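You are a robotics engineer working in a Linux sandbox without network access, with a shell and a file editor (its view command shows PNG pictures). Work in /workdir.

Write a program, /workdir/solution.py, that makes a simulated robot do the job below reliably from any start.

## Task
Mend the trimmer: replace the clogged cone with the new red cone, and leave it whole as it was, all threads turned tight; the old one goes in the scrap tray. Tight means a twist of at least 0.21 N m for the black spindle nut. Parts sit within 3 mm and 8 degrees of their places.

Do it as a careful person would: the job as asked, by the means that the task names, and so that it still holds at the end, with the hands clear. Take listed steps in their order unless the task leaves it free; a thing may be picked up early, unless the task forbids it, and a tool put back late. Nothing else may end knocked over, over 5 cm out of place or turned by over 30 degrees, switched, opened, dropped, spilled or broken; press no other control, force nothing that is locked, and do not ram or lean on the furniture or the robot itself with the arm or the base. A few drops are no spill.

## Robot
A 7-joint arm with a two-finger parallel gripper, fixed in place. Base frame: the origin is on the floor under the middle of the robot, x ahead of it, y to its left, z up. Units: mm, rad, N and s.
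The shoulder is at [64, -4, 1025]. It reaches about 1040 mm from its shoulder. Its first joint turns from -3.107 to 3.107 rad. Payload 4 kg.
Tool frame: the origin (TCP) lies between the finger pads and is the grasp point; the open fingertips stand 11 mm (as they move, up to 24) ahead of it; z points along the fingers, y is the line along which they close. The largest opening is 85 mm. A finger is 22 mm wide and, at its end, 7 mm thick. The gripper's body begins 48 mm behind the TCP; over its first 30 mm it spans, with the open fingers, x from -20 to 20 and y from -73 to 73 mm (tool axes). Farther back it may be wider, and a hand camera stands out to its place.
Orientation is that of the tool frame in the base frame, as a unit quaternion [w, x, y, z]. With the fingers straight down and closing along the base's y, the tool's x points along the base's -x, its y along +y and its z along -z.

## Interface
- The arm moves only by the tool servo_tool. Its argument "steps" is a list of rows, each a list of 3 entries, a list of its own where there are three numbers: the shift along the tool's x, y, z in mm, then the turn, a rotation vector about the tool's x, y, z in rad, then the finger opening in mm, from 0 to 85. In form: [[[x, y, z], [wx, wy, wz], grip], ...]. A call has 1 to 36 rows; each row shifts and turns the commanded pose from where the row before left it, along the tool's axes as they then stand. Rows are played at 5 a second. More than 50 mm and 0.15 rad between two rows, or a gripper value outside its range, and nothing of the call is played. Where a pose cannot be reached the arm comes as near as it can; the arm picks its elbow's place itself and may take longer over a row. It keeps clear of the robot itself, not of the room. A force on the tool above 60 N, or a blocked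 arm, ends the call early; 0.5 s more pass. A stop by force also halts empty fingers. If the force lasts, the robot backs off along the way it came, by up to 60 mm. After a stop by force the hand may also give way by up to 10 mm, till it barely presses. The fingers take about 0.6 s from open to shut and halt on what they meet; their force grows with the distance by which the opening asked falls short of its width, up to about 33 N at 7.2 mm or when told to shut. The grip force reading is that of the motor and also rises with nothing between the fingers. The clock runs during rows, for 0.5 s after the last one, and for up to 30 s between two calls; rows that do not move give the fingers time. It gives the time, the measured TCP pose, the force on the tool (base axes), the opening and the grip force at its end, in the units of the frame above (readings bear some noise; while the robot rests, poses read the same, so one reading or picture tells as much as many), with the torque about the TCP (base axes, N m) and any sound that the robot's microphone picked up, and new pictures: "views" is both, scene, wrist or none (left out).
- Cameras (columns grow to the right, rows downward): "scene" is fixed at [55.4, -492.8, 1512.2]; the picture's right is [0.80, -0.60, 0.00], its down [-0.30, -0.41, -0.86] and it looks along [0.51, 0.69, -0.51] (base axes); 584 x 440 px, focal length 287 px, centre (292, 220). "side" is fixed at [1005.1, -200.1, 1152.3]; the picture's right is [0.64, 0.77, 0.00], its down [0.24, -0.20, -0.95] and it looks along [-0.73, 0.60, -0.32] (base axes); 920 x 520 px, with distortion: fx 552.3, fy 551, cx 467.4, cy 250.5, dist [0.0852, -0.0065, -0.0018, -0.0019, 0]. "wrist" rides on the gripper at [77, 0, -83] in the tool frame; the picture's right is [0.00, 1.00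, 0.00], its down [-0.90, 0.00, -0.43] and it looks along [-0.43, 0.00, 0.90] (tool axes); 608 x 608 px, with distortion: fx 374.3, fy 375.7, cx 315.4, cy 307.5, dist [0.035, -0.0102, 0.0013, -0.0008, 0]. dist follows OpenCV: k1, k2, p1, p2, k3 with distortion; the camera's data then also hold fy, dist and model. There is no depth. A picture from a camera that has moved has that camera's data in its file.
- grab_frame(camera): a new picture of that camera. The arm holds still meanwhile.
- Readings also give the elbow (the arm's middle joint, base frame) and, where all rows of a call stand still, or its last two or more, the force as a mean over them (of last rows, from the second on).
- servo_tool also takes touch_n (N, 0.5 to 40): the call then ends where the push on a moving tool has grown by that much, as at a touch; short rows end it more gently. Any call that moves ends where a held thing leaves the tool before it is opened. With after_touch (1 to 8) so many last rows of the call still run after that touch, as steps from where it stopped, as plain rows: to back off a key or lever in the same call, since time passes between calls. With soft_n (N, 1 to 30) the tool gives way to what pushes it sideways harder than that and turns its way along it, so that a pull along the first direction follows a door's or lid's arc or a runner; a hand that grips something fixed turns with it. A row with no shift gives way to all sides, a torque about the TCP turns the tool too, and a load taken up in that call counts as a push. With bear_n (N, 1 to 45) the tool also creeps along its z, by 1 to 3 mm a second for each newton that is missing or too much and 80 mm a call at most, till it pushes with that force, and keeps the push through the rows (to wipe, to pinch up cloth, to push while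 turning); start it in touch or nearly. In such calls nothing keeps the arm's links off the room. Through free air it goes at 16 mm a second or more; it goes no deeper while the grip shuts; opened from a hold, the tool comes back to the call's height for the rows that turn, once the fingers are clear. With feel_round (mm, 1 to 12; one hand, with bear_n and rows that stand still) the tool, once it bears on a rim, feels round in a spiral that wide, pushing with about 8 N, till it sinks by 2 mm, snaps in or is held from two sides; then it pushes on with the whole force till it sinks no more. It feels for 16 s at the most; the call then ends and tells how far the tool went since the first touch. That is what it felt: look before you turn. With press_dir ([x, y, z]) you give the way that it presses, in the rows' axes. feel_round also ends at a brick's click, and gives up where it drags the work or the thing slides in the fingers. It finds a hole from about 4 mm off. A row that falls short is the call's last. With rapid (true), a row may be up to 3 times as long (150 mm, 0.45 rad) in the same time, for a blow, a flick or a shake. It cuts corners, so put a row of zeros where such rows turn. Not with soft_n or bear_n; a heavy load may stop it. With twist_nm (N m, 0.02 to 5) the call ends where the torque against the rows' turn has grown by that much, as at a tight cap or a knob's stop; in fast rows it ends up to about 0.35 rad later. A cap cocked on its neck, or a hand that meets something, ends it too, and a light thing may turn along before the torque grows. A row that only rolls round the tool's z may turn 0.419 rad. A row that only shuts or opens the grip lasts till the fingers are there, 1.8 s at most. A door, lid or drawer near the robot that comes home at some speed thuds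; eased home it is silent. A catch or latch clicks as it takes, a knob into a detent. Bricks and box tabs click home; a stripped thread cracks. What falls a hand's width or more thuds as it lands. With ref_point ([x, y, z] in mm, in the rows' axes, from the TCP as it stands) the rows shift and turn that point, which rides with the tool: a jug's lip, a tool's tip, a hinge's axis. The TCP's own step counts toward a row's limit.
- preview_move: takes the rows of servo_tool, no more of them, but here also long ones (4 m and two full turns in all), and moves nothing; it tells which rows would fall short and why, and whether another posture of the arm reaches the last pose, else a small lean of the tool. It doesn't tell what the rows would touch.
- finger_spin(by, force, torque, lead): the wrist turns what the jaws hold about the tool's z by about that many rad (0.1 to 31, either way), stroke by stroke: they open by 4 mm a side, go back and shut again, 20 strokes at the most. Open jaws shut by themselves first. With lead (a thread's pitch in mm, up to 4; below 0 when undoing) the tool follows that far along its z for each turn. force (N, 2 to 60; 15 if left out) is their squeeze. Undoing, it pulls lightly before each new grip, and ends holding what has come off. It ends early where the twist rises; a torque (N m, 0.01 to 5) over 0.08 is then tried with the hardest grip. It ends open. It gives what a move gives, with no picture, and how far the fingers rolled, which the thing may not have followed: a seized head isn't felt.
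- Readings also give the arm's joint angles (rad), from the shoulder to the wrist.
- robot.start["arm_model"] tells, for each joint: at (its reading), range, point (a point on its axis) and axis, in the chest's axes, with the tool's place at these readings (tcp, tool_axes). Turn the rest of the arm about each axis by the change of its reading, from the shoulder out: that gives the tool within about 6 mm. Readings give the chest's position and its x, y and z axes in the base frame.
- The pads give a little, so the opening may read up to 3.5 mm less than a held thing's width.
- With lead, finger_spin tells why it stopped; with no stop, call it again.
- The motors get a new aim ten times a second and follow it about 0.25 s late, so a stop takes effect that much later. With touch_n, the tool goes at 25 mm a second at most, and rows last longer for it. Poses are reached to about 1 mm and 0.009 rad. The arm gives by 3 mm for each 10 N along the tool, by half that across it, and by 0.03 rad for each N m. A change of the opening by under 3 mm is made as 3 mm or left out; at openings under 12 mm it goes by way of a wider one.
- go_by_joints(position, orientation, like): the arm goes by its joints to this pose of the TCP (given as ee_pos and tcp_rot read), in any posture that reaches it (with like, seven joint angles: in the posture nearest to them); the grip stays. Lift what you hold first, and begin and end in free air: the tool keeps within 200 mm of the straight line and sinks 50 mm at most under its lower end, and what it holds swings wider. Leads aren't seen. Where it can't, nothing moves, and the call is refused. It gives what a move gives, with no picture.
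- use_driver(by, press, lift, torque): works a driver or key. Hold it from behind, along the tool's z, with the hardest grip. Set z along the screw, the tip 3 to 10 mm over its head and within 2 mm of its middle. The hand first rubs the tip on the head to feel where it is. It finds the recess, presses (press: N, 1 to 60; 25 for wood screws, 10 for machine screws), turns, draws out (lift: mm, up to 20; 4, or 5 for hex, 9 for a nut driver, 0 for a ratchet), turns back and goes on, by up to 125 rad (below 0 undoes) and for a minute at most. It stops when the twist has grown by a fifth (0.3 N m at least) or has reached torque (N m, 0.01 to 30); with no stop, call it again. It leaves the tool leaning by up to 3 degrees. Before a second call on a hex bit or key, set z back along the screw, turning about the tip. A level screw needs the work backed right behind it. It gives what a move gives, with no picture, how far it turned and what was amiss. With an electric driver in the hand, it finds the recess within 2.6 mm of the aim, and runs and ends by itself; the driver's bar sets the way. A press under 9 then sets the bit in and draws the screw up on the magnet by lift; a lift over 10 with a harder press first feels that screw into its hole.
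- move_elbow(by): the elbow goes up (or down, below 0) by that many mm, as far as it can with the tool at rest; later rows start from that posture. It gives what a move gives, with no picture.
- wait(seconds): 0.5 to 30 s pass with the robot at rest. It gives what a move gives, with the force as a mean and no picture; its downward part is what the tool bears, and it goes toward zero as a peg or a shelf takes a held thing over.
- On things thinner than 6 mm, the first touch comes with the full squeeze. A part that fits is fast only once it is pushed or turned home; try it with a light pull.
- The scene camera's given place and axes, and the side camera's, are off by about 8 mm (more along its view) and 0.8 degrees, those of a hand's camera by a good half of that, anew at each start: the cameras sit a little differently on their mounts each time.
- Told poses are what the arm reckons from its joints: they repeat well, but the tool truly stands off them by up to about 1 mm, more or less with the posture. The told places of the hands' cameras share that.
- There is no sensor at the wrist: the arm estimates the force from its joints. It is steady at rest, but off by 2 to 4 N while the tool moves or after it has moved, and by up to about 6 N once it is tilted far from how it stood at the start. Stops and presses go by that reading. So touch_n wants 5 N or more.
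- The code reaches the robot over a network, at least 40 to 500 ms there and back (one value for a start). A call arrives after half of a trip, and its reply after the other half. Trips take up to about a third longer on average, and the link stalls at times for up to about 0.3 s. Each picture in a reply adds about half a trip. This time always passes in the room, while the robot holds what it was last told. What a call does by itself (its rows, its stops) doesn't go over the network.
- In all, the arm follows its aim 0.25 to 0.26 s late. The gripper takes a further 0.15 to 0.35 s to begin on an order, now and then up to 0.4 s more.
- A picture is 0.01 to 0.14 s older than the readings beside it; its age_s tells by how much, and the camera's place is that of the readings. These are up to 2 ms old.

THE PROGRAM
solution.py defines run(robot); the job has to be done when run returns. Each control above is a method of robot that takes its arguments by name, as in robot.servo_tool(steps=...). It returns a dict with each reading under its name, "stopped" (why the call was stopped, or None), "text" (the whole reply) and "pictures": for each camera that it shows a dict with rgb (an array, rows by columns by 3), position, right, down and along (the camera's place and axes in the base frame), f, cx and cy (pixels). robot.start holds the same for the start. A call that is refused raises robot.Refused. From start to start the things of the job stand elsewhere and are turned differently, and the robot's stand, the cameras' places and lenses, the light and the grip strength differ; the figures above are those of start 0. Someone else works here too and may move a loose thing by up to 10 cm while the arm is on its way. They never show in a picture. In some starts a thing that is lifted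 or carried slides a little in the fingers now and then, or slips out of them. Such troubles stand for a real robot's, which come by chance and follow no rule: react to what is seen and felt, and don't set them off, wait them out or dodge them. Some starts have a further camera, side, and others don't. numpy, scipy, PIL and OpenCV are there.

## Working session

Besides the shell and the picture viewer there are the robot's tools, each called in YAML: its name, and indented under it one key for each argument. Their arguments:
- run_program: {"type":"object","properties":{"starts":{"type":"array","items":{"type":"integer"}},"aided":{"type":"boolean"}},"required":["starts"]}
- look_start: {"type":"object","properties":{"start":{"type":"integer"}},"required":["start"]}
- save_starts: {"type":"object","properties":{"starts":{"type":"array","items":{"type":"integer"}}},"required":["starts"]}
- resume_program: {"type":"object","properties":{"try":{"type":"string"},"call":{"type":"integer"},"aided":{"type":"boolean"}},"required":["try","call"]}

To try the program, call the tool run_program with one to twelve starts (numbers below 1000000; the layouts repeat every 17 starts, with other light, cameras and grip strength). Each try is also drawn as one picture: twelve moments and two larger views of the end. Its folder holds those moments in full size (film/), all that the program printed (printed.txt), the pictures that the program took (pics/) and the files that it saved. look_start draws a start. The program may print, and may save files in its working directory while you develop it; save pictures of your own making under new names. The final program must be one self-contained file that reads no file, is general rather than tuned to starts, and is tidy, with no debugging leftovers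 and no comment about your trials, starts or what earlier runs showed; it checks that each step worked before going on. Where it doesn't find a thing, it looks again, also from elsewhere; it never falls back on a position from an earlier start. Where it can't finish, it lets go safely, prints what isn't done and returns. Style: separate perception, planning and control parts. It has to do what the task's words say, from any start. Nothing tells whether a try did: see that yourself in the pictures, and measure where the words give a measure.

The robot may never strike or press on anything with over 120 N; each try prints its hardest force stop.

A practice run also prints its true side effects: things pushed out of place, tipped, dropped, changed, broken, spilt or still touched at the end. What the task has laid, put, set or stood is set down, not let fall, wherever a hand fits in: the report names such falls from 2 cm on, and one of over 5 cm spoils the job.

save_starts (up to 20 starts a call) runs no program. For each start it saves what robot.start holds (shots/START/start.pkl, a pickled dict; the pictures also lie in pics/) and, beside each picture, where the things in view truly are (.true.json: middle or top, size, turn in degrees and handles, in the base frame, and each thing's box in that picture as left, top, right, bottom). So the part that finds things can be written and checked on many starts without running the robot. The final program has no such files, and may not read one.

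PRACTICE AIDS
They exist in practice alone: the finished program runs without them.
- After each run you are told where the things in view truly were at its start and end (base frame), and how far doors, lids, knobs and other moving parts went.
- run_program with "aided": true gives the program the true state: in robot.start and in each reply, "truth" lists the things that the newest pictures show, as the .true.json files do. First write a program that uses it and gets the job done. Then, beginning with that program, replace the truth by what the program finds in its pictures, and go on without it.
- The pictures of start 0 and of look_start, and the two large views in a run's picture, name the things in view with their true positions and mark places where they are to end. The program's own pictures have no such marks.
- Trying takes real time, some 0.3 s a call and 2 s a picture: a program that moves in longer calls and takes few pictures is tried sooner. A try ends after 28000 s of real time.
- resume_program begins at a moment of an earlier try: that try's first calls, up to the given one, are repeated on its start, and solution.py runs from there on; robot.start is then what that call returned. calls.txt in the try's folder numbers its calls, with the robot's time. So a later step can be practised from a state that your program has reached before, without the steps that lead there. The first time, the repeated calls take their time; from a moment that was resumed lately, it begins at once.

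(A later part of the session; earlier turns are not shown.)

run_program:
  starts: [104,105,106,107,108,109,110,111,112,113,114,115]
  aided: false

```text
start 104: the program ran to its end; ended at 745 s after 166 calls; force stops 0; side effects: none; picture: runs/023_start104/film.png
truly, at the start (base frame, mm): red cone middle [452.0, 488.0, 758.0], turned 12.0 degrees; steel flange middle [505.0, 364.0, 864.0], turned -45.0 degrees; black spindle nut middle [505.0, 364.0, 877.0], turned -45.0 degrees; clogged cone middle [505.0, 364.0, 842.0], turned -45.0 degrees; scrap tray top [629.0, 219.0, 744.0], turned -45.0 degrees; arch trimmer middle [505.0, 364.0, 811.0], turned -45.0 degrees
truly, at the end (base frame, mm): red cone middle [505.0, 365.0, 842.0], turned -128.0 degrees; steel flange middle [505.0, 364.0, 864.0], turned -38.0 degrees; black spindle nut middle [505.0, 364.0, 877.0], turned -46.0 degrees; clogged cone middle [630.0, 218.0, 762.0], turned -53.0 degrees; scrap tray top [629.0, 219.0, 744.0], turned -45.0 degrees; arch trimmer middle [505.0, 364.0, 811.0], turned -45.0 degrees; cast brush middle [629.0, 446.0, 748.0], turned -37.0 degrees; dial middle [509.0, 594.0, 788.0], turned to 0.0 degrees (shut 0.0, open 355.0); scrap tray middle [629.0, 219.0, 752.0], turned -45.0 degrees; kitchen timer middle [509.0, 594.0, 757.0], turned -45.0 degrees; bath time dial middle [748.0, 614.0, 775.0], turned to 0.0 degrees (shut 0.0, open 270.0); bath go key middle [783.0, 588.0, 775.0], slid to -0.0 (shut 0.0, open 2.0); curing time dial middle [539.0, 751.0, 825.0], turned to 0.0 degrees (shut 0.0, open 270.0); kitchen scale tare button middle [834.0, 233.0, 759.0], slid to -0.0 (shut 0.0, open 2.0); kitchen scale middle [855.0, 333.0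, 749.0], turned -45.0 degrees; bath lid middle [785.0, 672.0, 880.0], turned -45.0 degrees
truly, parts that move: kitchen scale tare button slides from 0 (shut) to 2 (open) mm: -0 at the start, -0 to -0 on the way, -0 at the end; dial turns from 0 (shut) to 355 (open) degrees: 0 at the start, 0 to 0 on the way, 0 at the end; bath time dial turns from 0 (shut) to 270 (open) degrees: 0 at the start, 0 to 0 on the way, 0 at the end; curing time dial turns from 0 (shut) to 270 (open) degrees: 0 at the start, 0 to 0 on the way, 0 at the end; bath go key slides from 0 (shut) to 2 (open) mm: -0 at the start, -0 to -0 on the way, -0 at the end; top blue cabinet drawer slides from 0 (shut) to 315 (open) mm: 0 at the start, 0 to 0 on the way, 0 at the end; start key slides from 0 (shut) to 2 (open) mm: -0 at the start, -0 to -0 on the way, -0 at the end; curing box door turns from 0 (shut) to 115 (open) degrees: 0 at the start, 0 to 0 on the way, 0 at the end
Done: the red cone is fitted, the nut is tight and the clogged cone is in the tray.

start 105: the program ran to its end; ended at 771 s after 184 calls; force stops 0; side effects: none; picture: runs/023_start105/film.png
truly, at the start (base frame, mm): red cone middle [460.0, 331.0, 758.0], turned -10.0 degrees; steel flange middle [576.0, 294.0, 864.0], turned -45.0 degrees; black spindle nut middle [576.0, 294.0, 877.0], turned -45.0 degrees; clogged cone middle [576.0, 294.0, 842.0], turned -45.0 degrees; scrap tray top [700.0, 149.0, 744.0], turned -45.0 degrees; arch trimmer middle [576.0, 294.0, 811.0], turned -45.0 degrees
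truly, at the end (base frame, mm): red cone middle [576.0, 294.0, 842.0], turned -33.0 degrees; steel flange middle [577.0, 294.0, 864.0], turned -45.0 degrees; black spindle nut middle [576.0, 294.0, 877.0], turned 127.0 degrees; clogged cone middle [698.0, 149.0, 762.0], turned 160.0 degrees; scrap tray top [700.0, 149.0, 744.0], turned -45.0 degrees; arch trimmer middle [576.0, 294.0, 811.0], turned -45.0 degrees; cast brush middle [700.0, 375.0, 748.0], turned -37.0 degrees; dial middle [580.0, 523.0, 788.0], turned to 0.0 degrees (shut 0.0, open 355.0); scrap tray middle [700.0, 149.0, 752.0], turned -45.0 degrees; kitchen timer middle [580.0, 523.0, 757.0], turned -45.0 degrees; bath time dial middle [819.0, 543.0, 775.0], turned to 0.0 degrees (shut 0.0, open 270.0); bath go key middle [854.0, 518.0, 775.0], slid to -0.0 (shut 0.0, open 2.0); curing time dial middle [609.0, 681.0, 825.0], turned to 0.0 degrees (shut 0.0, open 270.0); kitchen scale tare button middle [904.0, 162.0, 759.0], slid to -0.0 (shut 0.0, open 2.0); kitchen scale middle [926.0, 262.0, 749.0], turned -45.0 degrees; bath lid middle [855.0, 601.0, 880.0], turned -45.0 degrees
truly, parts that move: kitchen scale tare button slides from 0 (shut) to 2 (open) mm: -0 at the start, -0 to -0 on the way, -0 at the end; dial turns from 0 (shut) to 355 (open) degrees: 0 at the start, 0 to 0 on the way, 0 at the end; bath time dial turns from 0 (shut) to 270 (open) degrees: 0 at the start, 0 to 0 on the way, 0 at the end; curing time dial turns from 0 (shut) to 270 (open) degrees: 0 at the start, 0 to 0 on the way, 0 at the end; bath go key slides from 0 (shut) to 2 (open) mm: -0 at the start, -0 to -0 on the way, -0 at the end; top blue cabinet drawer slides from 0 (shut) to 315 (open) mm: 0 at the start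, 0 to 0 on the way, 0 at the end; start key slides from 0 (shut) to 2 (open) mm: -0 at the start, -0 to -0 on the way, -0 at the end; curing box door turns from 0 (shut) to 115 (open) degrees: 0 at the start, 0 to 0 on the way, 0 at the end
Trying again: the red cone isn't where it was.
Done: the red cone is fitted, the nut is tight and the clogged cone is in the tray.

start 106: the program ran to its end; ended at 835 s after 205 calls; force stops 0; side effects: none; picture: runs/023_start106/film.png
truly, at the start (base frame, mm): red cone middle [372.0, 561.0, 758.0], turned -17.0 degrees; steel flange middle [541.0, 470.0, 864.0], turned -45.0 degrees; black spindle nut middle [541.0, 470.0, 877.0], turned -45.0 degrees; clogged cone middle [541.0, 470.0, 842.0], turned -45.0 degrees; scrap tray top [665.0, 326.0, 744.0], turned -45.0 degrees
truly, at the end (base frame, mm): red cone middle [541.0, 471.0, 842.0], turned -97.0 degrees; steel flange middle [541.0, 471.0, 864.0], turned 148.0 degrees; black spindle nut middle [541.0, 470.0, 877.0], turned -50.0 degrees; clogged cone middle [667.0, 324.0, 756.0], turned -128.0 degrees; scrap tray top [665.0, 326.0, 744.0], turned -45.0 degrees; arch trimmer middle [541.0, 470.0, 811.0], turned -45.0 degrees; cast brush middle [664.0, 552.0, 748.0], turned -38.0 degrees; dial middle [544.0, 700.0, 788.0], turned to 0.0 degrees (shut 0.0, open 355.0); scrap tray middle [665.0, 326.0, 752.0], turned -45.0 degrees; kitchen timer middle [544.0, 700.0, 757.0], turned -45.0 degrees; bath time dial middle [783.0, 720.0, 775.0], turned to 0.0 degrees (shut 0.0, open 270.0); bath go key middle [818.0, 695.0, 775.0], slid to -0.0 (shut 0.0, open 2.0); kitchen scale tare button middle [869.0, 339.0, 759.0], slid to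 -0.0 (shut 0.0, open 2.0); curing time dial middle [574.0, 857.0, 825.0], turned to 0.0 degrees (shut 0.0, open 270.0); kitchen scale middle [891.0, 439.0, 749.0], turned -45.0 degrees; bath lid middle [820.0, 778.0, 880.0], turned -45.0 degrees
truly, parts that move: kitchen scale tare button slides from 0 (shut) to 2 (open) mm: -0 at the start, -0 to -0 on the way, -0 at the end; dial turns from 0 (shut) to 355 (open) degrees: 0 at the start, 0 to 0 on the way, 0 at the end; bath time dial turns from 0 (shut) to 270 (open) degrees: 0 at the start, 0 to 0 on the way, 0 at the end; bath go key slides from 0 (shut) to 2 (open) mm: -0 at the start, -0 to -0 on the way, -0 at the end; curing time dial turns from 0 (shut) to 270 (open) degrees: 0 at the start, 0 to 0 on the way, 0 at the end; top blue cabinet drawer slides from 0 (shut) to 315 (open) mm: 0 at the start, 0 to 0 on the way, 0 at the end; start key slides from 0 (shut) to 2 (open) mm: -0 at the start, -0 to -0 on the way, -0 at the end; curing box door turns from 0 (shut) to 115 (open) degrees: 0 at the start, 0 to 0 on the way, 0 at the end
Trying again: the clogged cone slipped out of the fingers.
Trying again: the red cone slipped out of the fingers.
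Trying again: the red cone isn't where it was.
Done: the red cone is fitted, the nut is tight and the clogged cone is in the tray.

start 107: the program ran to its end; ended at 752 s after 171 calls; force stops 0; side effects: none; picture: runs/023_start107/film.png
truly, at the start (base frame, mm): red cone middle [397.0, 354.0, 758.0], turned -74.0 degrees; steel flange middle [505.0, 294.0, 864.0], turned -45.0 degrees; black spindle nut middle [505.0, 294.0, 877.0], turned -45.0 degrees; clogged cone middle [505.0, 294.0, 842.0], turned -45.0 degrees; scrap tray top [629.0, 149.0, 744.0], turned -45.0 degrees; arch trimmer middle [505.0, 294.0, 811.0], turned -45.0 degrees; dial middle [509.0, 523.0, 788.0], turned to 0.0 degrees (shut 0.0, open 355.0); kitchen timer middle [509.0, 523.0, 757.0], turned -45.0 degrees
truly, at the end (base frame, mm): red cone middle [506.0, 293.0, 842.0], turned -125.0 degrees; steel flange middle [505.0, 294.0, 864.0], turned -39.0 degrees; black spindle nut middle [505.0, 294.0, 877.0], turned -51.0 degrees; clogged cone middle [630.0, 147.0, 762.0], turned -46.0 degrees; scrap tray top [629.0, 149.0, 744.0], turned -45.0 degrees; arch trimmer middle [505.0, 294.0, 811.0], turned -45.0 degrees; cast brush middle [629.0, 375.0, 748.0], turned -37.0 degrees; dial middle [509.0, 523.0, 788.0], turned to 0.0 degrees (shut 0.0, open 355.0); scrap tray middle [629.0, 149.0, 752.0], turned -45.0 degrees; kitchen timer middle [509.0, 523.0, 757.0], turned -45.0 degrees; bath time dial middle [748.0, 543.0, 775.0], turned to 0.0 degrees (shut 0.0, open 270.0); bath go key middle [783.0, 518.0, 775.0], slid to -0.0 (shut 0.0, open 2.0); curing time dial middle [539.0, 681.0, 825.0], turned to 0.0 degrees (shut 0.0, open 270.0);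 kitchen scale tare button middle [834.0, 162.0, 759.0], slid to -0.0 (shut 0.0, open 2.0); kitchen scale middle [855.0, 262.0, 749.0], turned -45.0 degrees; bath lid middle [785.0, 601.0, 880.0], turned -45.0 degrees
truly, parts that move: dial turns from 0 (shut) to 355 (open) degrees: 0 at the start, 0 to 0 on the way, 0 at the end; kitchen scale tare button slides from 0 (shut) to 2 (open) mm: -0 at the start, -0 to -0 on the way, -0 at the end; bath time dial turns from 0 (shut) to 270 (open) degrees: 0 at the start, 0 to 0 on the way, 0 at the end; curing time dial turns from 0 (shut) to 270 (open) degrees: 0 at the start, 0 to 0 on the way, 0 at the end; bath go key slides from 0 (shut) to 2 (open) mm: -0 at the start, -0 to -0 on the way, -0 at the end; top blue cabinet drawer slides from 0 (shut) to 315 (open) mm: 0 at the start, 0 to 0 on the way, 0 at the end; start key slides from 0 (shut) to 2 (open) mm: -0 at the start, -0 to -0 on the way, -0 at the end; curing box door turns from 0 (shut) to 115 (open) degrees: 0 at the start, 0 to 0 on the way, 0 at the end
Done: the red cone is fitted, the nut is tight and the clogged cone is in the tray.

start 108: the program ran to its end; ended at 813 s after 225 calls; force stops 0; side effects: none; picture: runs/023_start108/film.png
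truly, at the start (base frame, mm): red cone middle [599.0, 115.0, 758.0], turned 85.0 degrees; steel flange middle [565.0, 0.0, 864.0], turned -90.0 degrees; black spindle nut middle [565.0, 0.0, 877.0], turned -90.0 degrees; clogged cone middle [565.0, 0.0, 842.0], turned -90.0 degrees; scrap tray top [550.0, -190.0, 744.0], turned -90.0 degrees
truly, at the end (base frame, mm): red cone middle [565.0, 0.0, 842.0], turned -65.0 degrees; steel flange middle [565.0, 0.0, 864.0], turned -90.0 degrees; black spindle nut middle [565.0, 0.0, 877.0], turned -83.0 degrees; clogged cone middle [548.0, -194.0, 762.0], turned 104.0 degrees; scrap tray top [550.0, -190.0, 744.0], turned -90.0 degrees; arch trimmer middle [565.0, 0.0, 811.0], turned -90.0 degrees; cast brush middle [710.0, -30.0, 748.0], turned -82.0 degrees; dial middle [730.0, 160.0, 788.0], turned to 0.0 degrees (shut 0.0, open 355.0); scrap tray middle [550.0, -190.0, 752.0], turned -90.0 degrees; kitchen timer middle [730.0, 160.0, 757.0], turned -90.0 degrees; bath time dial middle [913.0, 5.0, 775.0], turned to 0.0 degrees (shut 0.0, open 270.0); curing time dial middle [862.0, 250.0, 825.0], turned to 0.0 degrees (shut 0.0, open 270.0); kitchen scale tare button middle [704.0, -325.0, 759.0], slid to -0.0 (shut 0.0, open 2.0); kitchen scale middle [790.0, -270.0, 749.0], turned -90.0 degrees; bath lid middle [980.0, 20.0, 880.0], turned -90.0 degrees
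truly, parts that move: kitchen scale tare button slides from 0 (shut) to 2 (open) mm: -0 at the start, -0 to -0 on the way, -0 at the end; dial turns from 0 (shut) to 355 (open) degrees: 0 at the start, 0 to 0 on the way, 0 at the end; bath time dial turns from 0 (shut) to 270 (open) degrees: 0 at the start, 0 to 0 on the way, 0 at the end; curing time dial turns from 0 (shut) to 270 (open) degrees: 0 at the start, 0 to 0 on the way, 0 at the end; bath go key slides from 0 (shut) to 2 (open) mm: -0 at the start, -0 to -0 on the way, -0 at the end; start key slides from 0 (shut) to 2 (open) mm: -0 at the start, -0 to -0 on the way, -0 at the end; curing box door turns from 0 (shut) to 115 (open) degrees: 0 at the start, 0 to 0 on the way, 0 at the end
Trying again: the red cone slipped out of the fingers.
Done: the red cone is fitted, the nut is tight and the clogged cone is in the tray.

start 109: the program ran to its end; ended at 730 s after 172 calls; force stops 0; side effects: none; picture: runs/023_start109/film.png
truly, at the start (base frame, mm): red cone middle [303.0, 335.0, 758.0], turned 160.0 degrees; steel flange middle [399.0, 400.0, 864.0], turned -45.0 degrees; black spindle nut middle [399.0, 400.0, 877.0], turned -45.0 degrees; clogged cone middle [399.0, 400.0, 842.0], turned -45.0 degrees; scrap tray top [523.0, 255.0, 744.0], turned -45.0 degrees
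truly, at the end (base frame, mm): red cone middle [400.0, 400.0, 842.0], turned 74.0 degrees; steel flange middle [399.0, 400.0, 864.0], turned -46.0 degrees; black spindle nut middle [399.0, 400.0, 877.0], turned -67.0 degrees; clogged cone middle [523.0, 254.0, 762.0], turned -61.0 degrees; scrap tray top [523.0, 255.0, 744.0], turned -45.0 degrees; arch trimmer middle [399.0, 400.0, 811.0], turned -45.0 degrees; cast brush middle [523.0, 481.0, 748.0], turned -37.0 degrees; dial middle [403.0, 629.0, 788.0], turned to 0.0 degrees (shut 0.0, open 355.0); scrap tray middle [523.0, 255.0, 752.0], turned -45.0 degrees; kitchen timer middle [403.0, 629.0, 757.0], turned -45.0 degrees; bath time dial middle [642.0, 649.0, 775.0], turned to 0.0 degrees (shut 0.0, open 270.0); bath go key middle [677.0, 624.0, 775.0], slid to -0.0 (shut 0.0, open 2.0); curing time dial middle [433.0, 787.0, 825.0], turned to 0.0 degrees (shut 0.0, open 270.0); kitchen scale tare button middle [728.0, 268.0, 759.0], slid to -0.0 (shut 0.0, open 2.0); kitchen scale middle [749.0, 368.0, 749.0], turned -45.0 degrees; bath lid middle [679.0, 707.0, 880.0], turned -45.0 degrees
truly, parts that move: kitchen scale tare button slides from 0 (shut) to 2 (open) mm: -0 at the start, -0 to -0 on the way, -0 at the end; dial turns from 0 (shut) to 355 (open) degrees: 0 at the start, 0 to 0 on the way, 0 at the end; bath time dial turns from 0 (shut) to 270 (open) degrees: 0 at the start, 0 to 0 on the way, 0 at the end; curing time dial turns from 0 (shut) to 270 (open) degrees: 0 at the start, 0 to 0 on the way, 0 at the end; bath go key slides from 0 (shut) to 2 (open) mm: -0 at the start, -0 to -0 on the way, -0 at the end; top blue cabinet drawer slides from 0 (shut) to 315 (open) mm: 0 at the start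, 0 to 0 on the way, 0 at the end; start key slides from 0 (shut) to 2 (open) mm: -0 at the start, -0 to -0 on the way, -0 at the end; second blue cabinet drawer slides from 0 (shut) to 315 (open) mm: 0 at the start, 0 to 0 on the way, 0 at the end
Done: the red cone is fitted, the nut is tight and the clogged cone is in the tray.

start 110: the program ran to its end; ended at 843 s after 237 calls; force stops 0; side effects: none; picture: runs/023_start110/film.png
truly, at the start (base frame, mm): red cone middle [481.0, 512.0, 758.0], turned -83.0 degrees; steel flange middle [541.0, 400.0, 864.0], turned -45.0 degrees; black spindle nut middle [541.0, 400.0, 877.0], turned -45.0 degrees; clogged cone middle [541.0, 400.0, 842.0], turned -45.0 degrees; scrap tray top [665.0, 255.0, 744.0], turned -45.0 degrees
truly, at the end (base frame, mm): red cone middle [541.0, 400.0, 842.0], turned -88.0 degrees; black spindle nut middle [541.0, 400.0, 877.0], turned -45.0 degrees; clogged cone middle [665.0, 254.0, 762.0], turned -53.0 degrees; scrap tray top [665.0, 255.0, 744.0], turned -45.0 degrees; arch trimmer middle [541.0, 400.0, 811.0], turned -45.0 degrees; cast brush middle [664.0, 481.0, 748.0], turned -37.0 degrees; dial middle [544.0, 630.0, 788.0], turned to 0.0 degrees (shut 0.0, open 355.0); scrap tray middle [665.0, 255.0, 752.0], turned -45.0 degrees; kitchen timer middle [544.0, 630.0, 757.0], turned -45.0 degrees; bath time dial middle [783.0, 650.0, 775.0], turned to 0.0 degrees (shut 0.0, open 270.0); bath go key middle [818.0, 624.0, 775.0], slid to -0.0 (shut 0.0, open 2.0); curing time dial middle [574.0, 787.0, 825.0], turned to 0.0 degrees (shut 0.0, open 270.0); kitchen scale middle [891.0, 368.0, 749.0], turned -45.0 degrees; bath lid middle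 [820.0, 707.0, 880.0], turned -45.0 degrees
truly, parts that move: kitchen scale tare button slides from 0 (shut) to 2 (open) mm: -0 at the start, -0 to -0 on the way, -0 at the end; dial turns from 0 (shut) to 355 (open) degrees: 0 at the start, 0 to 0 on the way, 0 at the end; bath time dial turns from 0 (shut) to 270 (open) degrees: 0 at the start, 0 to 0 on the way, 0 at the end; bath go key slides from 0 (shut) to 2 (open) mm: -0 at the start, -0 to -0 on the way, -0 at the end; curing time dial turns from 0 (shut) to 270 (open) degrees: 0 at the start, 0 to 0 on the way, 0 at the end; curing box door turns from 0 (shut) to 115 (open) degrees: 0 at the start, 0 to 0 on the way, 0 at the end; start key slides from 0 (shut) to 2 (open) mm: -0 at the start, -0 to -0 on the way, -0 at the end
Trying again: the red cone slipped out of the fingers.
Trying again: the red cone slipped out of the fingers.
Done: the red cone is fitted, the nut is tight and the clogged cone is in the tray.

start 111: the program ran to its end; ended at 770 s after 171 calls; force stops 0; side effects: none; picture: runs/023_start111/film.png
truly, at the start (base frame, mm): red cone middle [683.0, 118.0, 758.0], turned 143.0 degrees; black spindle nut middle [665.0, 0.0, 877.0], turned -90.0 degrees; clogged cone middle [665.0, 0.0, 842.0], turned -90.0 degrees; scrap tray top [650.0, -190.0, 744.0], turned -90.0 degrees
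truly, at the end (base frame, mm): red cone middle [665.0, 0.0, 842.0], turned -4.0 degrees; black spindle nut middle [665.0, 0.0, 877.0], turned 78.0 degrees; clogged cone middle [649.0, -191.0, 762.0], turned -102.0 degrees; scrap tray top [650.0, -190.0, 744.0], turned -90.0 degrees; arch trimmer middle [665.0, 0.0, 811.0], turned -90.0 degrees; cast brush middle [810.0, -30.0, 748.0], turned -82.0 degrees; dial middle [830.0, 160.0, 788.0], turned to 0.0 degrees (shut 0.0, open 355.0); scrap tray middle [650.0, -190.0, 752.0], turned -90.0 degrees; kitchen timer middle [830.0, 160.0, 757.0], turned -90.0 degrees; bath time dial middle [1013.0, 5.0, 775.0], turned to 0.0 degrees (shut 0.0, open 270.0); bath go key middle [1020.0, -38.0, 775.0], slid to -0.0 (shut 0.0, open 2.0); kitchen scale tare button middle [804.0, -325.0, 759.0], slid to -0.0 (shut 0.0, open 2.0); kitchen scale middle [890.0, -270.0, 749.0], turned -90.0 degrees; bath lid middle [1080.0, 20.0, 880.0], turned -90.0 degrees
truly, parts that move: kitchen scale tare button slides from 0 (shut) to 2 (open) mm: -0 at the start, -0 to -0 on the way, -0 at the end; dial turns from 0 (shut) to 355 (open) degrees: 0 at the start, 0 to 0 on the way, 0 at the end; bath time dial turns from 0 (shut) to 270 (open) degrees: 0 at the start, 0 to 0 on the way, 0 at the end; bath go key slides from 0 (shut) to 2 (open) mm: -0 at the start, -0 to -0 on the way, -0 at the end; top blue cabinet drawer slides from 0 (shut) to 315 (open) mm: 0 at the start, 0 to 0 on the way, 0 at the end; start key slides from 0 (shut) to 2 (open) mm: -0 at the start, -0 to -0 on the way, -0 at the end; curing time dial turns from 0 (shut) to 270 (open) degrees: 0 at the start, 0 to 0 on the way, 0 at the end; curing box door turns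 from 0 (shut) to 115 (open) degrees: 0 at the start, 0 to 0 on the way, 0 at the end
Done: the red cone is fitted, the nut is tight and the clogged cone is in the tray.

start 112: the program ran to its end; ended at 738 s after 166 calls; force stops 0; side effects: none; picture: runs/023_start112/film.png
truly, at the start (base frame, mm): red cone middle [502.0, 435.0, 758.0], turned -179.0 degrees; steel flange middle [576.0, 364.0, 864.0], turned -45.0 degrees; black spindle nut middle [576.0, 364.0, 877.0], turned -45.0 degrees; clogged cone middle [576.0, 364.0, 842.0], turned -45.0 degrees; scrap tray top [700.0, 219.0, 744.0], turned -45.0 degrees
truly, at the end (base frame, mm): red cone middle [576.0, 364.0, 842.0], turned 1.0 degrees; black spindle nut middle [576.0, 364.0, 877.0], turned -52.0 degrees; clogged cone middle [701.0, 219.0, 762.0], turned -46.0 degrees; scrap tray top [700.0, 219.0, 744.0], turned -45.0 degrees; arch trimmer middle [576.0, 364.0, 811.0], turned -45.0 degrees; cast brush middle [700.0, 446.0, 748.0], turned -37.0 degrees; dial middle [580.0, 594.0, 788.0], turned to 0.0 degrees (shut 0.0, open 355.0); scrap tray middle [700.0, 219.0, 752.0], turned -45.0 degrees; kitchen timer middle [580.0, 594.0, 757.0], turned -45.0 degrees; bath time dial middle [819.0, 614.0, 775.0], turned to 0.0 degrees (shut 0.0, open 270.0); bath go key middle [854.0, 588.0, 775.0], slid to -0.0 (shut 0.0, open 2.0); curing time dial middle [609.0, 751.0, 825.0], turned to 0.0 degrees (shut 0.0, open 270.0); kitchen scale tare button middle [904.0, 233.0, 759.0], slid to -0.0 (shut 0.0, open 2.0); kitchen scale middle [926.0, 333.0, 749.0], turned -45.0 degrees; bath lid middle [855.0, 672.0, 880.0], turned -45.0 degrees
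truly, parts that move: kitchen scale tare button slides from 0 (shut) to 2 (open) mm: -0 at the start, -0 to -0 on the way, -0 at the end; dial turns from 0 (shut) to 355 (open) degrees: 0 at the start, 0 to 0 on the way, 0 at the end; bath time dial turns from 0 (shut) to 270 (open) degrees: 0 at the start, 0 to 0 on the way, 0 at the end; curing time dial turns from 0 (shut) to 270 (open) degrees: 0 at the start, 0 to 0 on the way, 0 at the end; bath go key slides from 0 (shut) to 2 (open) mm: -0 at the start, -0 to -0 on the way, -0 at the end; top blue cabinet drawer slides from 0 (shut) to 315 (open) mm: 0 at the start, 0 to 0 on the way, 0 at the end; start key slides from 0 (shut) to 2 (open) mm: -0 at the start, -0 to -0 on the way, -0 at the end; curing box door turns from 0 (shut) to 115 (open) degrees: 0 at the start, 0 to 0 on the way, 0 at the end
Done: the red cone is fitted, the nut is tight and the clogged cone is in the tray.

start 113: the program ran to its end; ended at 760 s after 176 calls; force stops 0; side effects: none; picture: runs/023_start113/film.png
truly, at the start (base frame, mm): red cone middle [483.0, 516.0, 758.0], turned 61.0 degrees; steel flange middle [612.0, 329.0, 864.0], turned -45.0 degrees; black spindle nut middle [612.0, 329.0, 877.0], turned -45.0 degrees; clogged cone middle [612.0, 329.0, 842.0], turned -45.0 degrees; scrap tray top [735.0, 184.0, 744.0], turned -45.0 degrees; arch trimmer middle [612.0, 329.0, 811.0], turned -45.0 degrees
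truly, at the end (base frame, mm): red cone middle [611.0, 329.0, 842.0], turned -35.0 degrees; steel flange middle [612.0, 329.0, 864.0], turned 135.0 degrees; black spindle nut middle [612.0, 329.0, 877.0], turned -52.0 degrees; clogged cone middle [735.0, 184.0, 762.0], turned -34.0 degrees; scrap tray top [735.0, 184.0, 744.0], turned -45.0 degrees; arch trimmer middle [612.0, 329.0, 811.0], turned -45.0 degrees; cast brush middle [735.0, 410.0, 748.0], turned -37.0 degrees; dial middle [615.0, 559.0, 788.0], turned to 0.0 degrees (shut 0.0, open 355.0); scrap tray middle [735.0, 184.0, 752.0], turned -45.0 degrees; kitchen timer middle [615.0, 559.0, 757.0], turned -45.0 degrees; bath time dial middle [854.0, 579.0, 775.0], turned to 0.0 degrees (shut 0.0, open 270.0); bath go key middle [889.0, 553.0, 775.0], slid to -0.0 (shut 0.0, open 2.0); curing time dial middle [645.0, 716.0, 825.0], turned to 0.0 degrees (shut 0.0, open 270.0); kitchen scale tare button middle [940.0, 198.0, 759.0], slid to -0.0 (shut 0.0, open 2.0); kitchen scale middle [962.0, 297.0, 749.0], turned -45.0 degrees; bath lid middle [891.0, 637.0, 880.0], turned -45.0 degrees
truly, parts that move: kitchen scale tare button slides from 0 (shut) to 2 (open) mm: -0 at the start, -0 to -0 on the way, -0 at the end; dial turns from 0 (shut) to 355 (open) degrees: 0 at the start, 0 to 0 on the way, 0 at the end; bath time dial turns from 0 (shut) to 270 (open) degrees: 0 at the start, 0 to 0 on the way, 0 at the end; curing time dial turns from 0 (shut) to 270 (open) degrees: 0 at the start, 0 to 0 on the way, 0 at the end; bath go key slides from 0 (shut) to 2 (open) mm: -0 at the start, -0 to -0 on the way, -0 at the end; top blue cabinet drawer slides from 0 (shut) to 315 (open) mm: 0 at the start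, 0 to 0 on the way, 0 at the end; start key slides from 0 (shut) to 2 (open) mm: -0 at the start, -0 to -0 on the way, -0 at the end; curing box door turns from 0 (shut) to 115 (open) degrees: 0 at the start, 0 to 0 on the way, 0 at the end
Trying again: the red cone isn't where it was.
Done: the red cone is fitted, the nut is tight and the clogged cone is in the tray.

start 114: the program ran to its end; ended at 726 s after 165 calls; force stops 0; side effects: none; picture: runs/023_start114/film.png
truly, at the start (base frame, mm): red cone middle [401.0, 500.0, 758.0], turned -113.0 degrees; steel flange middle [541.0, 400.0, 864.0], turned -45.0 degrees; black spindle nut middle [541.0, 400.0, 877.0], turned -45.0 degrees; clogged cone middle [541.0, 400.0, 842.0], turned -45.0 degrees; scrap tray top [665.0, 255.0, 744.0], turned -45.0 degrees
truly, at the end (base frame, mm): red cone middle [541.0, 400.0, 842.0], turned 152.0 degrees; steel flange middle [540.0, 400.0, 864.0], turned -43.0 degrees; black spindle nut middle [541.0, 400.0, 877.0], turned -46.0 degrees; clogged cone middle [665.0, 252.0, 762.0], turned -50.0 degrees; scrap tray top [665.0, 255.0, 744.0], turned -45.0 degrees; arch trimmer middle [541.0, 400.0, 811.0], turned -45.0 degrees; cast brush middle [664.0, 481.0, 748.0], turned -37.0 degrees; dial middle [544.0, 630.0, 788.0], turned to 0.0 degrees (shut 0.0, open 355.0); scrap tray middle [665.0, 255.0, 752.0], turned -45.0 degrees; kitchen timer middle [544.0, 630.0, 757.0], turned -45.0 degrees; bath time dial middle [783.0, 650.0, 775.0], turned to 0.0 degrees (shut 0.0, open 270.0); bath go key middle [818.0, 624.0, 775.0], slid to -0.0 (shut 0.0, open 2.0); curing time dial middle [574.0, 787.0, 825.0], turned to 0.0 degrees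 (shut 0.0, open 270.0); kitchen scale tare button middle [869.0, 268.0, 759.0], slid to -0.0 (shut 0.0, open 2.0); kitchen scale middle [891.0, 368.0, 749.0], turned -45.0 degrees; bath lid middle [820.0, 707.0, 880.0], turned -45.0 degrees
truly, parts that move: kitchen scale tare button slides from 0 (shut) to 2 (open) mm: -0 at the start, -0 to -0 on the way, -0 at the end; dial turns from 0 (shut) to 355 (open) degrees: 0 at the start, 0 to 0 on the way, 0 at the end; bath time dial turns from 0 (shut) to 270 (open) degrees: 0 at the start, 0 to 0 on the way, 0 at the end; bath go key slides from 0 (shut) to 2 (open) mm: -0 at the start, -0 to -0 on the way, -0 at the end; curing time dial turns from 0 (shut) to 270 (open) degrees: 0 at the start, 0 to 0 on the way, 0 at the end; top blue cabinet drawer slides from 0 (shut) to 315 (open) mm: 0 at the start, 0 to 0 on the way, 0 at the end; start key slides from 0 (shut) to 2 (open) mm: -0 at the start, -0 to -0 on the way, -0 at the end; curing box door turns from 0 (shut) to 115 (open) degrees: 0 at the start, 0 to 0 on the way, 0 at the end
Done: the red cone is fitted, the nut is tight and the clogged cone is in the tray.

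start 115: the program ran to its end; ended at 8 s after 5 calls; force stops 0; side effects: none; picture: runs/023_start115/film.png
truly, at the start (base frame, mm): red cone middle [416.0, 487.0, 758.0], turned 163.0 degrees; steel flange middle [541.0, 400.0, 864.0], turned -45.0 degrees; black spindle nut middle [541.0, 400.0, 877.0], turned -45.0 degrees; clogged cone middle [541.0, 400.0, 842.0], turned -45.0 degrees; scrap tray top [665.0, 255.0, 744.0], turned -45.0 degrees
truly, at the end (base frame, mm): red cone middle [416.0, 487.0, 758.0], turned 163.0 degrees; steel flange middle [541.0, 400.0, 864.0], turned -45.0 degrees; black spindle nut middle [541.0, 400.0, 877.0], turned -45.0 degrees; clogged cone middle [541.0, 400.0, 842.0], turned -45.0 degrees; scrap tray top [665.0, 255.0, 744.0], turned -45.0 degrees; scrap tray middle [665.0, 255.0, 752.0], turned -45.0 degrees; arch trimmer middle [541.0, 400.0, 811.0], turned -45.0 degrees; kitchen scale tare button middle [869.0, 268.0, 759.0], slid to -0.0 (shut 0.0, open 2.0); cast brush middle [664.0, 481.0, 748.0], turned -37.0 degrees; kitchen scale middle [891.0, 368.0, 749.0], turned -45.0 degrees
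truly, parts that move: kitchen scale tare button slides from 0 (shut) to 2 (open) mm: -0 at the start, -0 to -0 on the way, -0 at the end
Stopped: the hand didn't get where it was going. Not done: find the trimmer; find the red cone; take off the nut; take off the flange; put the clogged cone in the scrap tray; put on the red cone; put on the flange; screw the nut on tight.
```

```bash
cd /workdir && ls runs/023_start115 runs/023_start115/pics && cat runs/023_start115/calls.txt | cut -c1-700 && cat runs/023_start115/printed.txt && head -8 runs/023_start110/calls.txt | cut -c1-400 && head -8 runs/023_start114/calls.txt | cut -c1-400
```

```text
runs/023_start115:
calls.txt
film
film.png
pics
printed.txt
solution.py

runs/023_start115/pics:
000_scene.json
000_scene.png
000_side.json
000_side.png
000_wrist.json
000_wrist.png
1 4.6 s servo_tool
2 5.6 s servo_tool
3 6.6 s move_elbow
4 8.0 s servo_tool
Stopped: the hand didn't get where it was going. Not done: find the trimmer; find the red cone; take off the nut; take off the flange; put the clogged cone in the scrap tray; put on the red cone; put on the flange; screw the nut on tight.
1 6.5 s go_by_joints
2 7.3 s servo_tool
3 7.5 s grab_frame
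4 12.9 s servo_tool
5 13.1 s grab_frame
6 16.2 s servo_tool
7 16.4 s grab_frame
8 17.8 s servo_tool
1 8.2 s go_by_joints
2 9.2 s servo_tool
3 9.6 s grab_frame
4 16.7 s servo_tool
5 17.0 s grab_frame
6 21.4 s servo_tool
7 21.6 s grab_frame
8 23.2 s servo_tool
```

View /workdir/runs/023_start115/film.png

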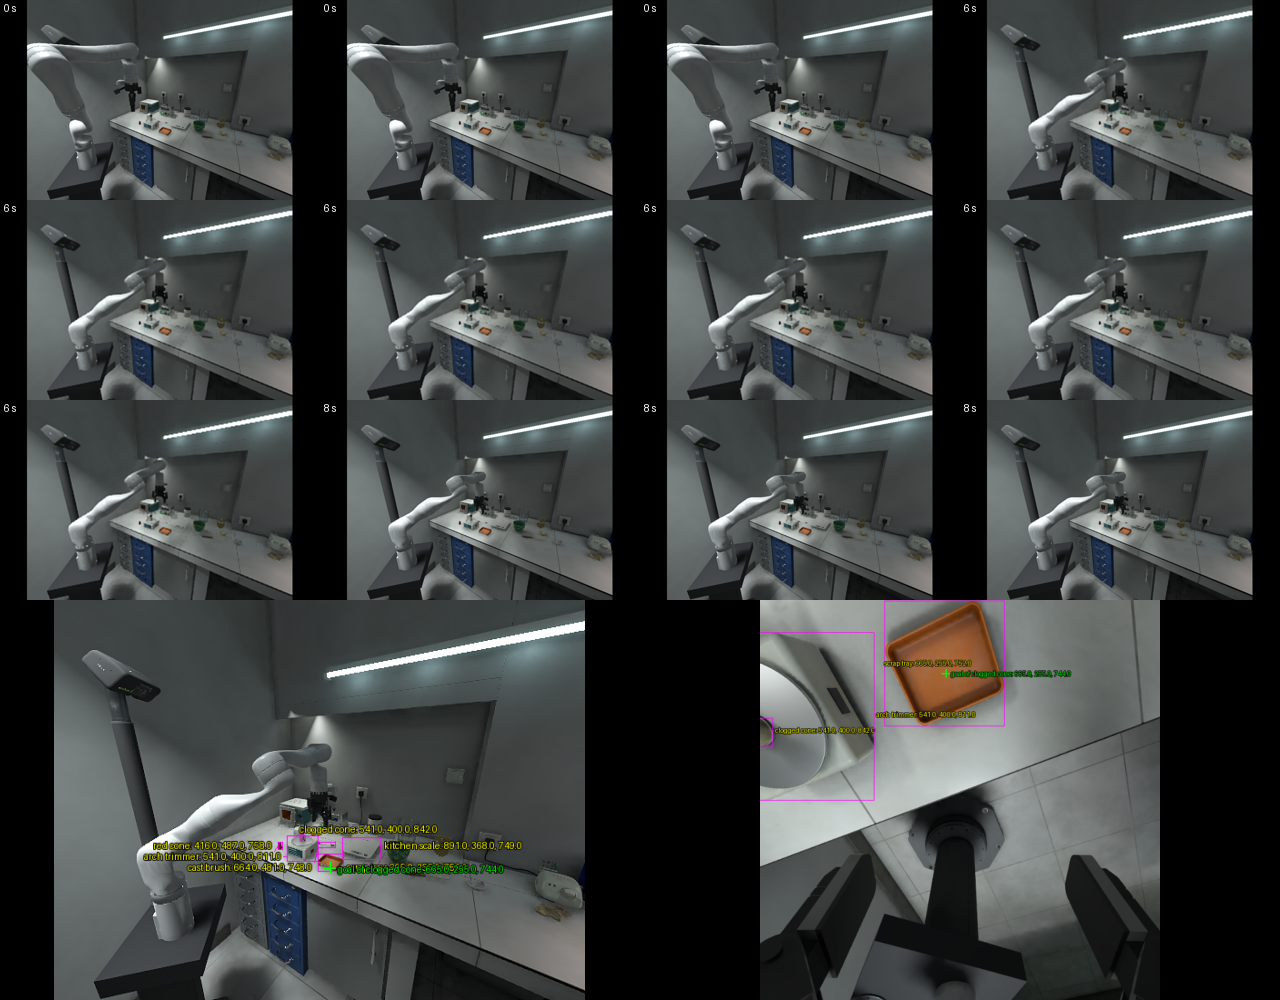

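```bash
cd /workdir && cat src/c_plan.py
```

```text
# =============================================================================
# Planning
# =============================================================================

FINGERTIP = 24.0          # ahead of the TCP, with the fingers nearly shut
FINGER_HALF_WIDTH = 11.0
UPPER_ARM = 420.8
FOREARM = 314.4
WRIST = 309.5             # behind the TCP
WRIST_REACH = (270.0, 728.0)
WRIST_BEND = (0.12, 1.95)
MAX_ROLL = 2.6
MAX_LEAN = 1.4
TIPPING_TILTS = (0.85, -0.7)
LANE = (170.0, 360.0)     # how far the wrist swings aside of the way to the trimmer: freely, and at most
FULL_OPENING = 85.0
GRASP_OPENING = 46.0
TRAVEL_HEIGHT = 200.0     # of the TCP; a held part then clears the spindle
RIM_CROSSING = 38.0       # height of a held part's foot as it crosses the tray's rim
PARKING_RADIUS = 42.0
HEADINGS = np.linspace(-np.pi, np.pi, 72, endpoint=False)


@dataclass(frozen=True, eq=False)
class Pose:
    """A pose of the tool. The hand camera stands out towards `heading`; `lean` raises it."""
    position: np.ndarray
    heading: float
    lean: float = 0.0

    @property
    def axes(self):
        (cos, sin), (level, raised) = direction(self.heading), direction(self.lean)
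        return np.array([[level * cos, sin, raised * cos],
                         [level * sin, -cos, raised * sin],
                         [raised, 0.0, -level]])

    def shifted(self, shift):
        return replace(self, position=self.position + shift)

    def at_z(self, z):
        return replace(self, position=at_height(self.position, z))


def pose_with(offset, point, heading, lean):
    """The pose that brings `offset`, a point in the tool frame, to `point`."""
    pose = Pose(point, heading, lean)
    return pose.shifted(-pose.axes @ offset)


def fingers_at(point, heading, lean):
    """The pose with the middle of the pads over `point` and their lowest corner level with it."""
    depth = FINGERTIP / 2
    rise = depth * np.cos(lean) + FINGER_HALF_WIDTH * abs(np.sin(lean))
    return pose_with(depth * UP, point + rise * UP, heading, lean)


class Carry(Enum):
    """What a grasp is good for."""
    STANDING = auto()    # the part stands and stays so
    RIGHTING = auto()    # it lies, and a turn of the wrist stands it up
    LYING = auto()       # it lies and stays so
    TIPPING = auto()     # it stands on its head, and is tipped till it settles on its side


@dataclass(frozen=True, eq=False)
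class Grasp:
    pose: Pose
    carry: Carry = Carry.STANDING
    opening: float = GRASP_OPENING


@dataclass(frozen=True, eq=False)
class Hold:
    """A part in the hand. Its axis and the point that it will rest on are in the tool frame."""
    part: Part
    grasp: Grasp
    base: np.ndarray
    axis: np.ndarray

    @property
    def lean(self):
        """The lean of the tool at which the part rests."""
        if self.grasp.carry is Carry.RIGHTING:
            return float(np.arctan2(self.axis[0], -self.axis[2]))
        return self.grasp.pose.lean


def outline_points(x_range, y_range, z):
    xs, ys = (np.linspace(low, high, int((high - low) / 8) + 2) for low, high in (x_range, y_range))
    return np.array([(x, y, z) for x, y in [*product(xs, y_range), *product(x_range, ys)]], float)


@cache
def finger_points(opening):
    """The outside of the open fingers and their links, in the tool frame."""
    gap = opening / 2
    slices = [(22, 11, 7), (10, 11, 9), (-2, 11, 12), (-14, 12, 17), (-24, 20, 30), (-36, 20, 36)]
    finger = np.vstack([outline_points((-x, x), (gap, gap + y), z) for z, x, y in slices])
    return np.vstack([finger, finger * [1, -1, 1]])


@cache
def body_points():
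    """The outside of the gripper's body, the wrist and the hand camera, in the tool frame."""
    slices = [(-48, 20, 66), (-63, 20, 70), (-78, 38, 70), (-100, 40, 45)]
    slices += [(z, 48, 48) for z in range(-125, -320, -25)]
    camera = [outline_points((50, 104), (-26, 26), z) for z in (-64, -85, -106)]
    return np.vstack([outline_points((-x, x), (-y, y), z) for z, x, y in slices] + camera)


def cheapest(options, limit=np.inf):
    """Of (cost, option) pairs, the option with the least cost, or None if none is under the limit."""
    cost, option = min(options, key=lambda pair: pair[0], default=(np.inf, None))
    return option if cost < limit else None


class Planner:
    """Chooses poses that the arm reaches and that keep the hand clear of what is known."""

    def __init__(self, shoulder, site):
        self.shoulder = shoulder
        self.site = site
        self.spots = {}
        self.blocked = []    # poses that the hand was stopped on its way to

    def azimuth(self, point):
        return bearing(np.asarray(point)[:2] - self.shoulder[:2])

    def wrist_roll(self, pose):
        """The last joint's angle at a pose with the elbow up; infinite where the arm can't take that pose."""
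        x_axis, y_axis, z_axis = pose.axes.T
        wrist = pose.position - WRIST * z_axis - self.shoulder
        span = np.linalg.norm(wrist)
        if not WRIST_REACH[0] < span < WRIST_REACH[1]:
            return np.inf
        kink = np.arccos((span ** 2 + FOREARM ** 2 - UPPER_ARM ** 2) / (2 * span * FOREARM))
        pitch = np.arcsin(wrist[2] / span) - kink
        forearm = np.r_[np.cos(pitch) * direction(bearing(wrist)), np.sin(pitch)]
        if not WRIST_BEND[0] < np.arccos(forearm @ z_axis) < WRIST_BEND[1]:
            return np.inf
        return float(np.arctan2(forearm @ y_axis, forearm @ x_axis))

    def above(self, pose):
        return pose.at_z(self.site.bench_z + TRAVEL_HEIGHT)

    def way_to(self, pose):
        """The poses at travel height that lead to a pose. The hand travels and turns upright, and leans last."""
        above = self.above(pose)
        if abs(pose.lean) < 0.05:
            return [above]
        return [self.lookout(pose.position, pose.heading - self.azimuth(pose.position)), above]

    def lookout(self, xy, roll, height=TRAVEL_HEIGHT):
        """An upright pose over a place, drawn in towards the robot where that is out of reach."""
        z = self.site.bench_z + height
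        farthest = np.sqrt(WRIST_REACH[1] ** 2 - (z + WRIST - self.shoulder[2]) ** 2) - 3
        radius = np.clip(apart(xy, self.shoulder), 300.0, farthest)
        azimuth = self.azimuth(xy)
        return Pose(at_height(self.shoulder[:2] + radius * direction(azimuth), z), azimuth + roll)

    def search_route(self, near, roll):
        """Lookouts as (pose, place to search, reach): over `near`, then all round the trimmer."""
        for turn in (roll, -1.6 if roll > 0 else 1.6):
            yield self.lookout(near, turn), near, 140.0
        ring = self.site.spindle + 190 * direction(self.site.heading + np.arange(8) * np.pi / 4)
        places = [self.site.spindle, *ring]
        for turn in (0.0, 1.6):
            for xy in sorted(places, key=lambda xy: apart(xy, near)):
                yield self.lookout(xy, turn, TRAVEL_HEIGHT + 60), xy, 260.0

    def clearances(self, points, part, support):
        """How far points of a hand at work on `support` keep from the bench, trimmer, tray and other parts."""
        site = self.site
        xy, height = points[:, :2], points[:, 2] - site.bench_z
        solids = [(-np.inf, 0.0),
                  (np.abs(turned(xy - site.spindle, -site.heading)).max(axis=1) - BODY_HALF_WIDTH, PLATE_HEIGHT),
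                  (np.linalg.norm(xy - site.spindle, axis=1) - 4, SPINDLE_HEIGHT)]
        if site.tray:
            outside = (np.abs(turned(xy - site.tray.centre, -site.tray.heading)) - TRAY_SIZE / 2).max(axis=1)
            solids.append((-outside - TRAY_WALL if support == "tray" else outside, TRAY_RIM))
        for other, spot in self.spots.items():
            if other is not part:
                middle = spot.middle(other)
                radius = 0.6 * other.height if spot.lying else other.foot_radius
                solids.append((np.linalg.norm(xy - middle[:2], axis=1) - radius,
                               middle[2] + other.height / 2 - site.bench_z))
        return np.array([np.maximum(aside, height - top).min() for aside, top in solids])

    def straying(self, pose):
        """The cost of a lean that swings the wrist out sideways, where a wall might stand unseen."""
        across = np.r_[direction(self.azimuth(self.site.spindle) + np.pi / 2), 0]
        tool = (pose.position - self.shoulder) @ across
        wrist = abs(tool - WRIST * pose.axes[:, 2] @ across)
        if wrist > max(abs(tool) + 20, LANE[1]):
            return np.inf
        return max(wrist - max(abs(tool), LANE[0]), 0.0) / 4

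    def cost(self, pose, opening, part, support, clutter=None):
        """How awkward it is to have the open hand at a pose; infinite where it can't be there."""
        roll = max(abs(self.wrist_roll(step)) for step in [pose, *self.way_to(pose)])
        if roll > MAX_ROLL or abs(pose.lean) > MAX_LEAN:
            return np.inf
        fingers, body = (pose.position + points @ pose.axes.T for points in (finger_points(opening), body_points()))
        floor = self.site.level(support, part)
        tips = fingers[fingers[:, 2] < floor + 35]
        fingers[:, 2] = np.maximum(fingers[:, 2], floor + 12)    # they are meant to come near the floor
        hand = np.vstack([fingers, body])
        clearances = self.clearances(hand, part, support)
        if clearances.min() < 2:
            return np.inf
        cost = np.sum(np.maximum(20 - clearances, 0) ** 2) / 20
        cost += 25 * abs(pose.lean) + roll ** 2 / 2 + self.straying(pose)
        cost += 25 * sum(apart(pose.position, other.position) < 20 and np.cos(pose.heading - other.heading) ** 2 > 0.8
                         for other in self.blocked)
        if clutter:
            low = clutter.at(hand[hand[:, 2] < self.site.bench_z + 65])
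            cost += 25 * clutter.at(tips).max() ** 2 + 15 * low.max() + 30 * low.mean()
        return cost

    def costed(self, grasp, part, spot, clutter, extra=0.0):
        return extra + self.cost(grasp.pose, grasp.opening, part, spot.support, clutter), grasp

    def standing_grasps(self, part, spot, clutter, carry):
        """Straight down, else leaning to reach further, or leaning and off centre to keep clear of something."""
        point = at_height(spot.foot, self.site.level(spot.support, part) + part.grip - FINGERTIP)
        for lean, heading, offset in product((0.0, 0.15, -0.15, 0.3, -0.3, 0.45, 0.6), HEADINGS, (0, 4, -4)):
            pose = fingers_at(point + offset * np.r_[direction(heading), 0], heading, lean)
            yield self.costed(Grasp(pose, carry), part, spot, clutter, extra=3 * abs(offset))

    def righting_grasps(self, cone, spot, clutter):
        """Across a lying cone, with the camera over its top end; the lean saves that much of the turn."""
        point = at_height(spot.middle(cone), self.site.level(spot.support, cone) + 3)
        for lean in (0.0, -0.2, -0.4):
            grasp = Grasp(fingers_at(point, bearing(spot.axis), lean), Carry.RIGHTING)
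            yield self.costed(grasp, cone, spot, clutter, extra=40 * (lean + 0.4))

    def lying_grasps(self, cone, spot, clutter):
        """Across a lying cone or by its ends; askew or off its middle where there is no room for that."""
        point = at_height(spot.middle(cone), self.site.level(spot.support, cone) + 3)
        leans = (0.0, 0.2, -0.2, 0.4, -0.4, 0.6, 0.8)
        for lean, skew, offset, play in product(leans, HEADINGS[::2], (0, 5, -5), (12, 4)):
            heading = bearing(spot.axis) + skew
            pose = fingers_at(point + offset * np.r_[direction(heading), 0], heading, lean)
            width = round(np.abs(direction(skew)) @ [2 * cone.foot_radius, cone.height])
            extra = 15 * abs(np.sin(2 * skew)) + 3 * abs(np.sin(skew)) + abs(offset) + 40 / play
            yield self.costed(Grasp(pose, Carry.LYING, float(width + play)), cone, spot, clutter, extra)

    def grasp(self, part, spot, clutter):
        """The best grasp; the red cone has to end upright, if need be by way of its side."""
        if not spot.lying:
            carry = Carry.TIPPING if part is NEW_CONE and not spot.upright else Carry.STANDING
            return cheapest(self.standing_grasps(part, spot, clutter, carry))
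        righting = cheapest(self.righting_grasps(part, spot, clutter), limit=50) if part is NEW_CONE else None
        return righting or cheapest(self.lying_grasps(part, spot, clutter))

    def placings(self, hold, xy, support, tilts=(0.0,)):
        """Poses that rest the held part at a place; from one of the small `tilts` it rocks level by itself."""
        point = at_height(xy, self.site.level(support, hold.part))
        for tilt, heading in product(tilts, HEADINGS):
            pose = pose_with(hold.base, point, heading, hold.lean + tilt)
            yield 70 * abs(tilt) + self.cost(pose, hold.grasp.opening, hold.part, support), pose

    def onto_spindle(self, hold, point):
        if hold.part is NUT:    # with room in the last joint for the first stroke
            return pose_with(hold.base, point, self.azimuth(point) + np.pi / 2, hold.lean)
        return cheapest(self.placings(hold, point, "spindle"))

    def beside_tray(self):
        """The place on the way to the tray where a held part is just clear of the trimmer."""
        way = direction(bearing(self.site.tray.centre - self.site.spindle))
        return self.site.spindle + way * (BODY_HALF_WIDTH + 35) / np.abs(turned(way, -self.site.heading)).max()

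    def tray_lookout(self):
        """Beside the tray and side-on to it, where the fingers don't hide it."""
        xy = self.beside_tray()
        side_on = bearing(self.site.tray.centre - xy) + np.pi / 2
        return self.lookout(xy, wrap(2 * (side_on - self.azimuth(xy))) / 2)

    def into_tray(self, hold):
        """Two poses: low beside the tray, and in it. The part is thus never high over the tray."""
        centre = self.site.tray.centre
        shift = at_height(self.beside_tray() - centre, RIM_CROSSING - TRAY_FLOOR)
        options = []
        for cost, pose in self.placings(hold, centre, "tray", tilts=(0.0, 0.15, -0.15, 0.3)):
            beside = pose.shifted(shift)
            options.append((cost + self.cost(beside, hold.part.height, hold.part, "bench"), (beside, pose)))
        return cheapest(options)

    def onto_plate(self, hold):
        """On a free place of the trimmer's plate, by choice to the arm's left or right."""
        sideways = self.azimuth(self.site.spindle) + np.pi / 2
        tilts = (0.0, -0.15, -0.3) if hold.grasp.carry is Carry.RIGHTING else (0.0,)
        others = [spot.middle(other) for other, spot in self.spots.items() if spot.support == "plate"]
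        options = []
        for rank, eighths in enumerate((4, 0, 2, 1, 3, 5, 7, 6)):
            xy = self.site.spindle + PARKING_RADIUS * direction(sideways + eighths * np.pi / 4)
            if all(apart(xy, other) > 50 for other in others):
                options += [(cost + 3 * rank, pose) for cost, pose in self.placings(hold, xy, "plate", tilts)]
        return cheapest(options)

    def onto_bench(self, hold, clutter):
        """Where to lay a cone down, and turned which way, so that it is easy to stand up."""
        cone, bench_z = hold.part, self.site.bench_z
        points = [point for point in level_grid(clutter.place, bench_z, 5, 20.0).reshape(-1, 3)
                  if apart(point, self.site.spindle) > 130 and apart(self.lookout(point, 0.0).position, point) < 1]
        tilts = TIPPING_TILTS if hold.grasp.carry is Carry.TIPPING else (0.0,)
        options = []
        for point, heading, tilt in product(sorted(points, key=clutter.crowding)[:8], HEADINGS[::3], tilts):
            pose = pose_with(hold.base, point, heading, hold.lean + tilt)
            spot = lying_spot(cone, self.site, "bench", (*point[:2], bearing(pose.axes @ hold.axis)))
            next_cost = min(cost for cost, _ in self.righting_grasps(cone, spot, clutter))
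            options.append((next_cost + 20 * clutter.crowding(point)
                            + self.cost(pose, hold.grasp.opening, cone, "bench", clutter), pose))
        return cheapest(options)
```

save_starts:
  starts: [115,110,114]

```text
shots/115: start.pkl, pics/000_scene.true.json, pics/000_wrist.true.json, pics/000_side.true.json
shots/110: start.pkl, pics/000_scene.true.json, pics/000_wrist.true.json, pics/000_side.true.json
shots/114: start.pkl, pics/000_scene.true.json, pics/000_wrist.true.json, pics/000_side.true.json
```

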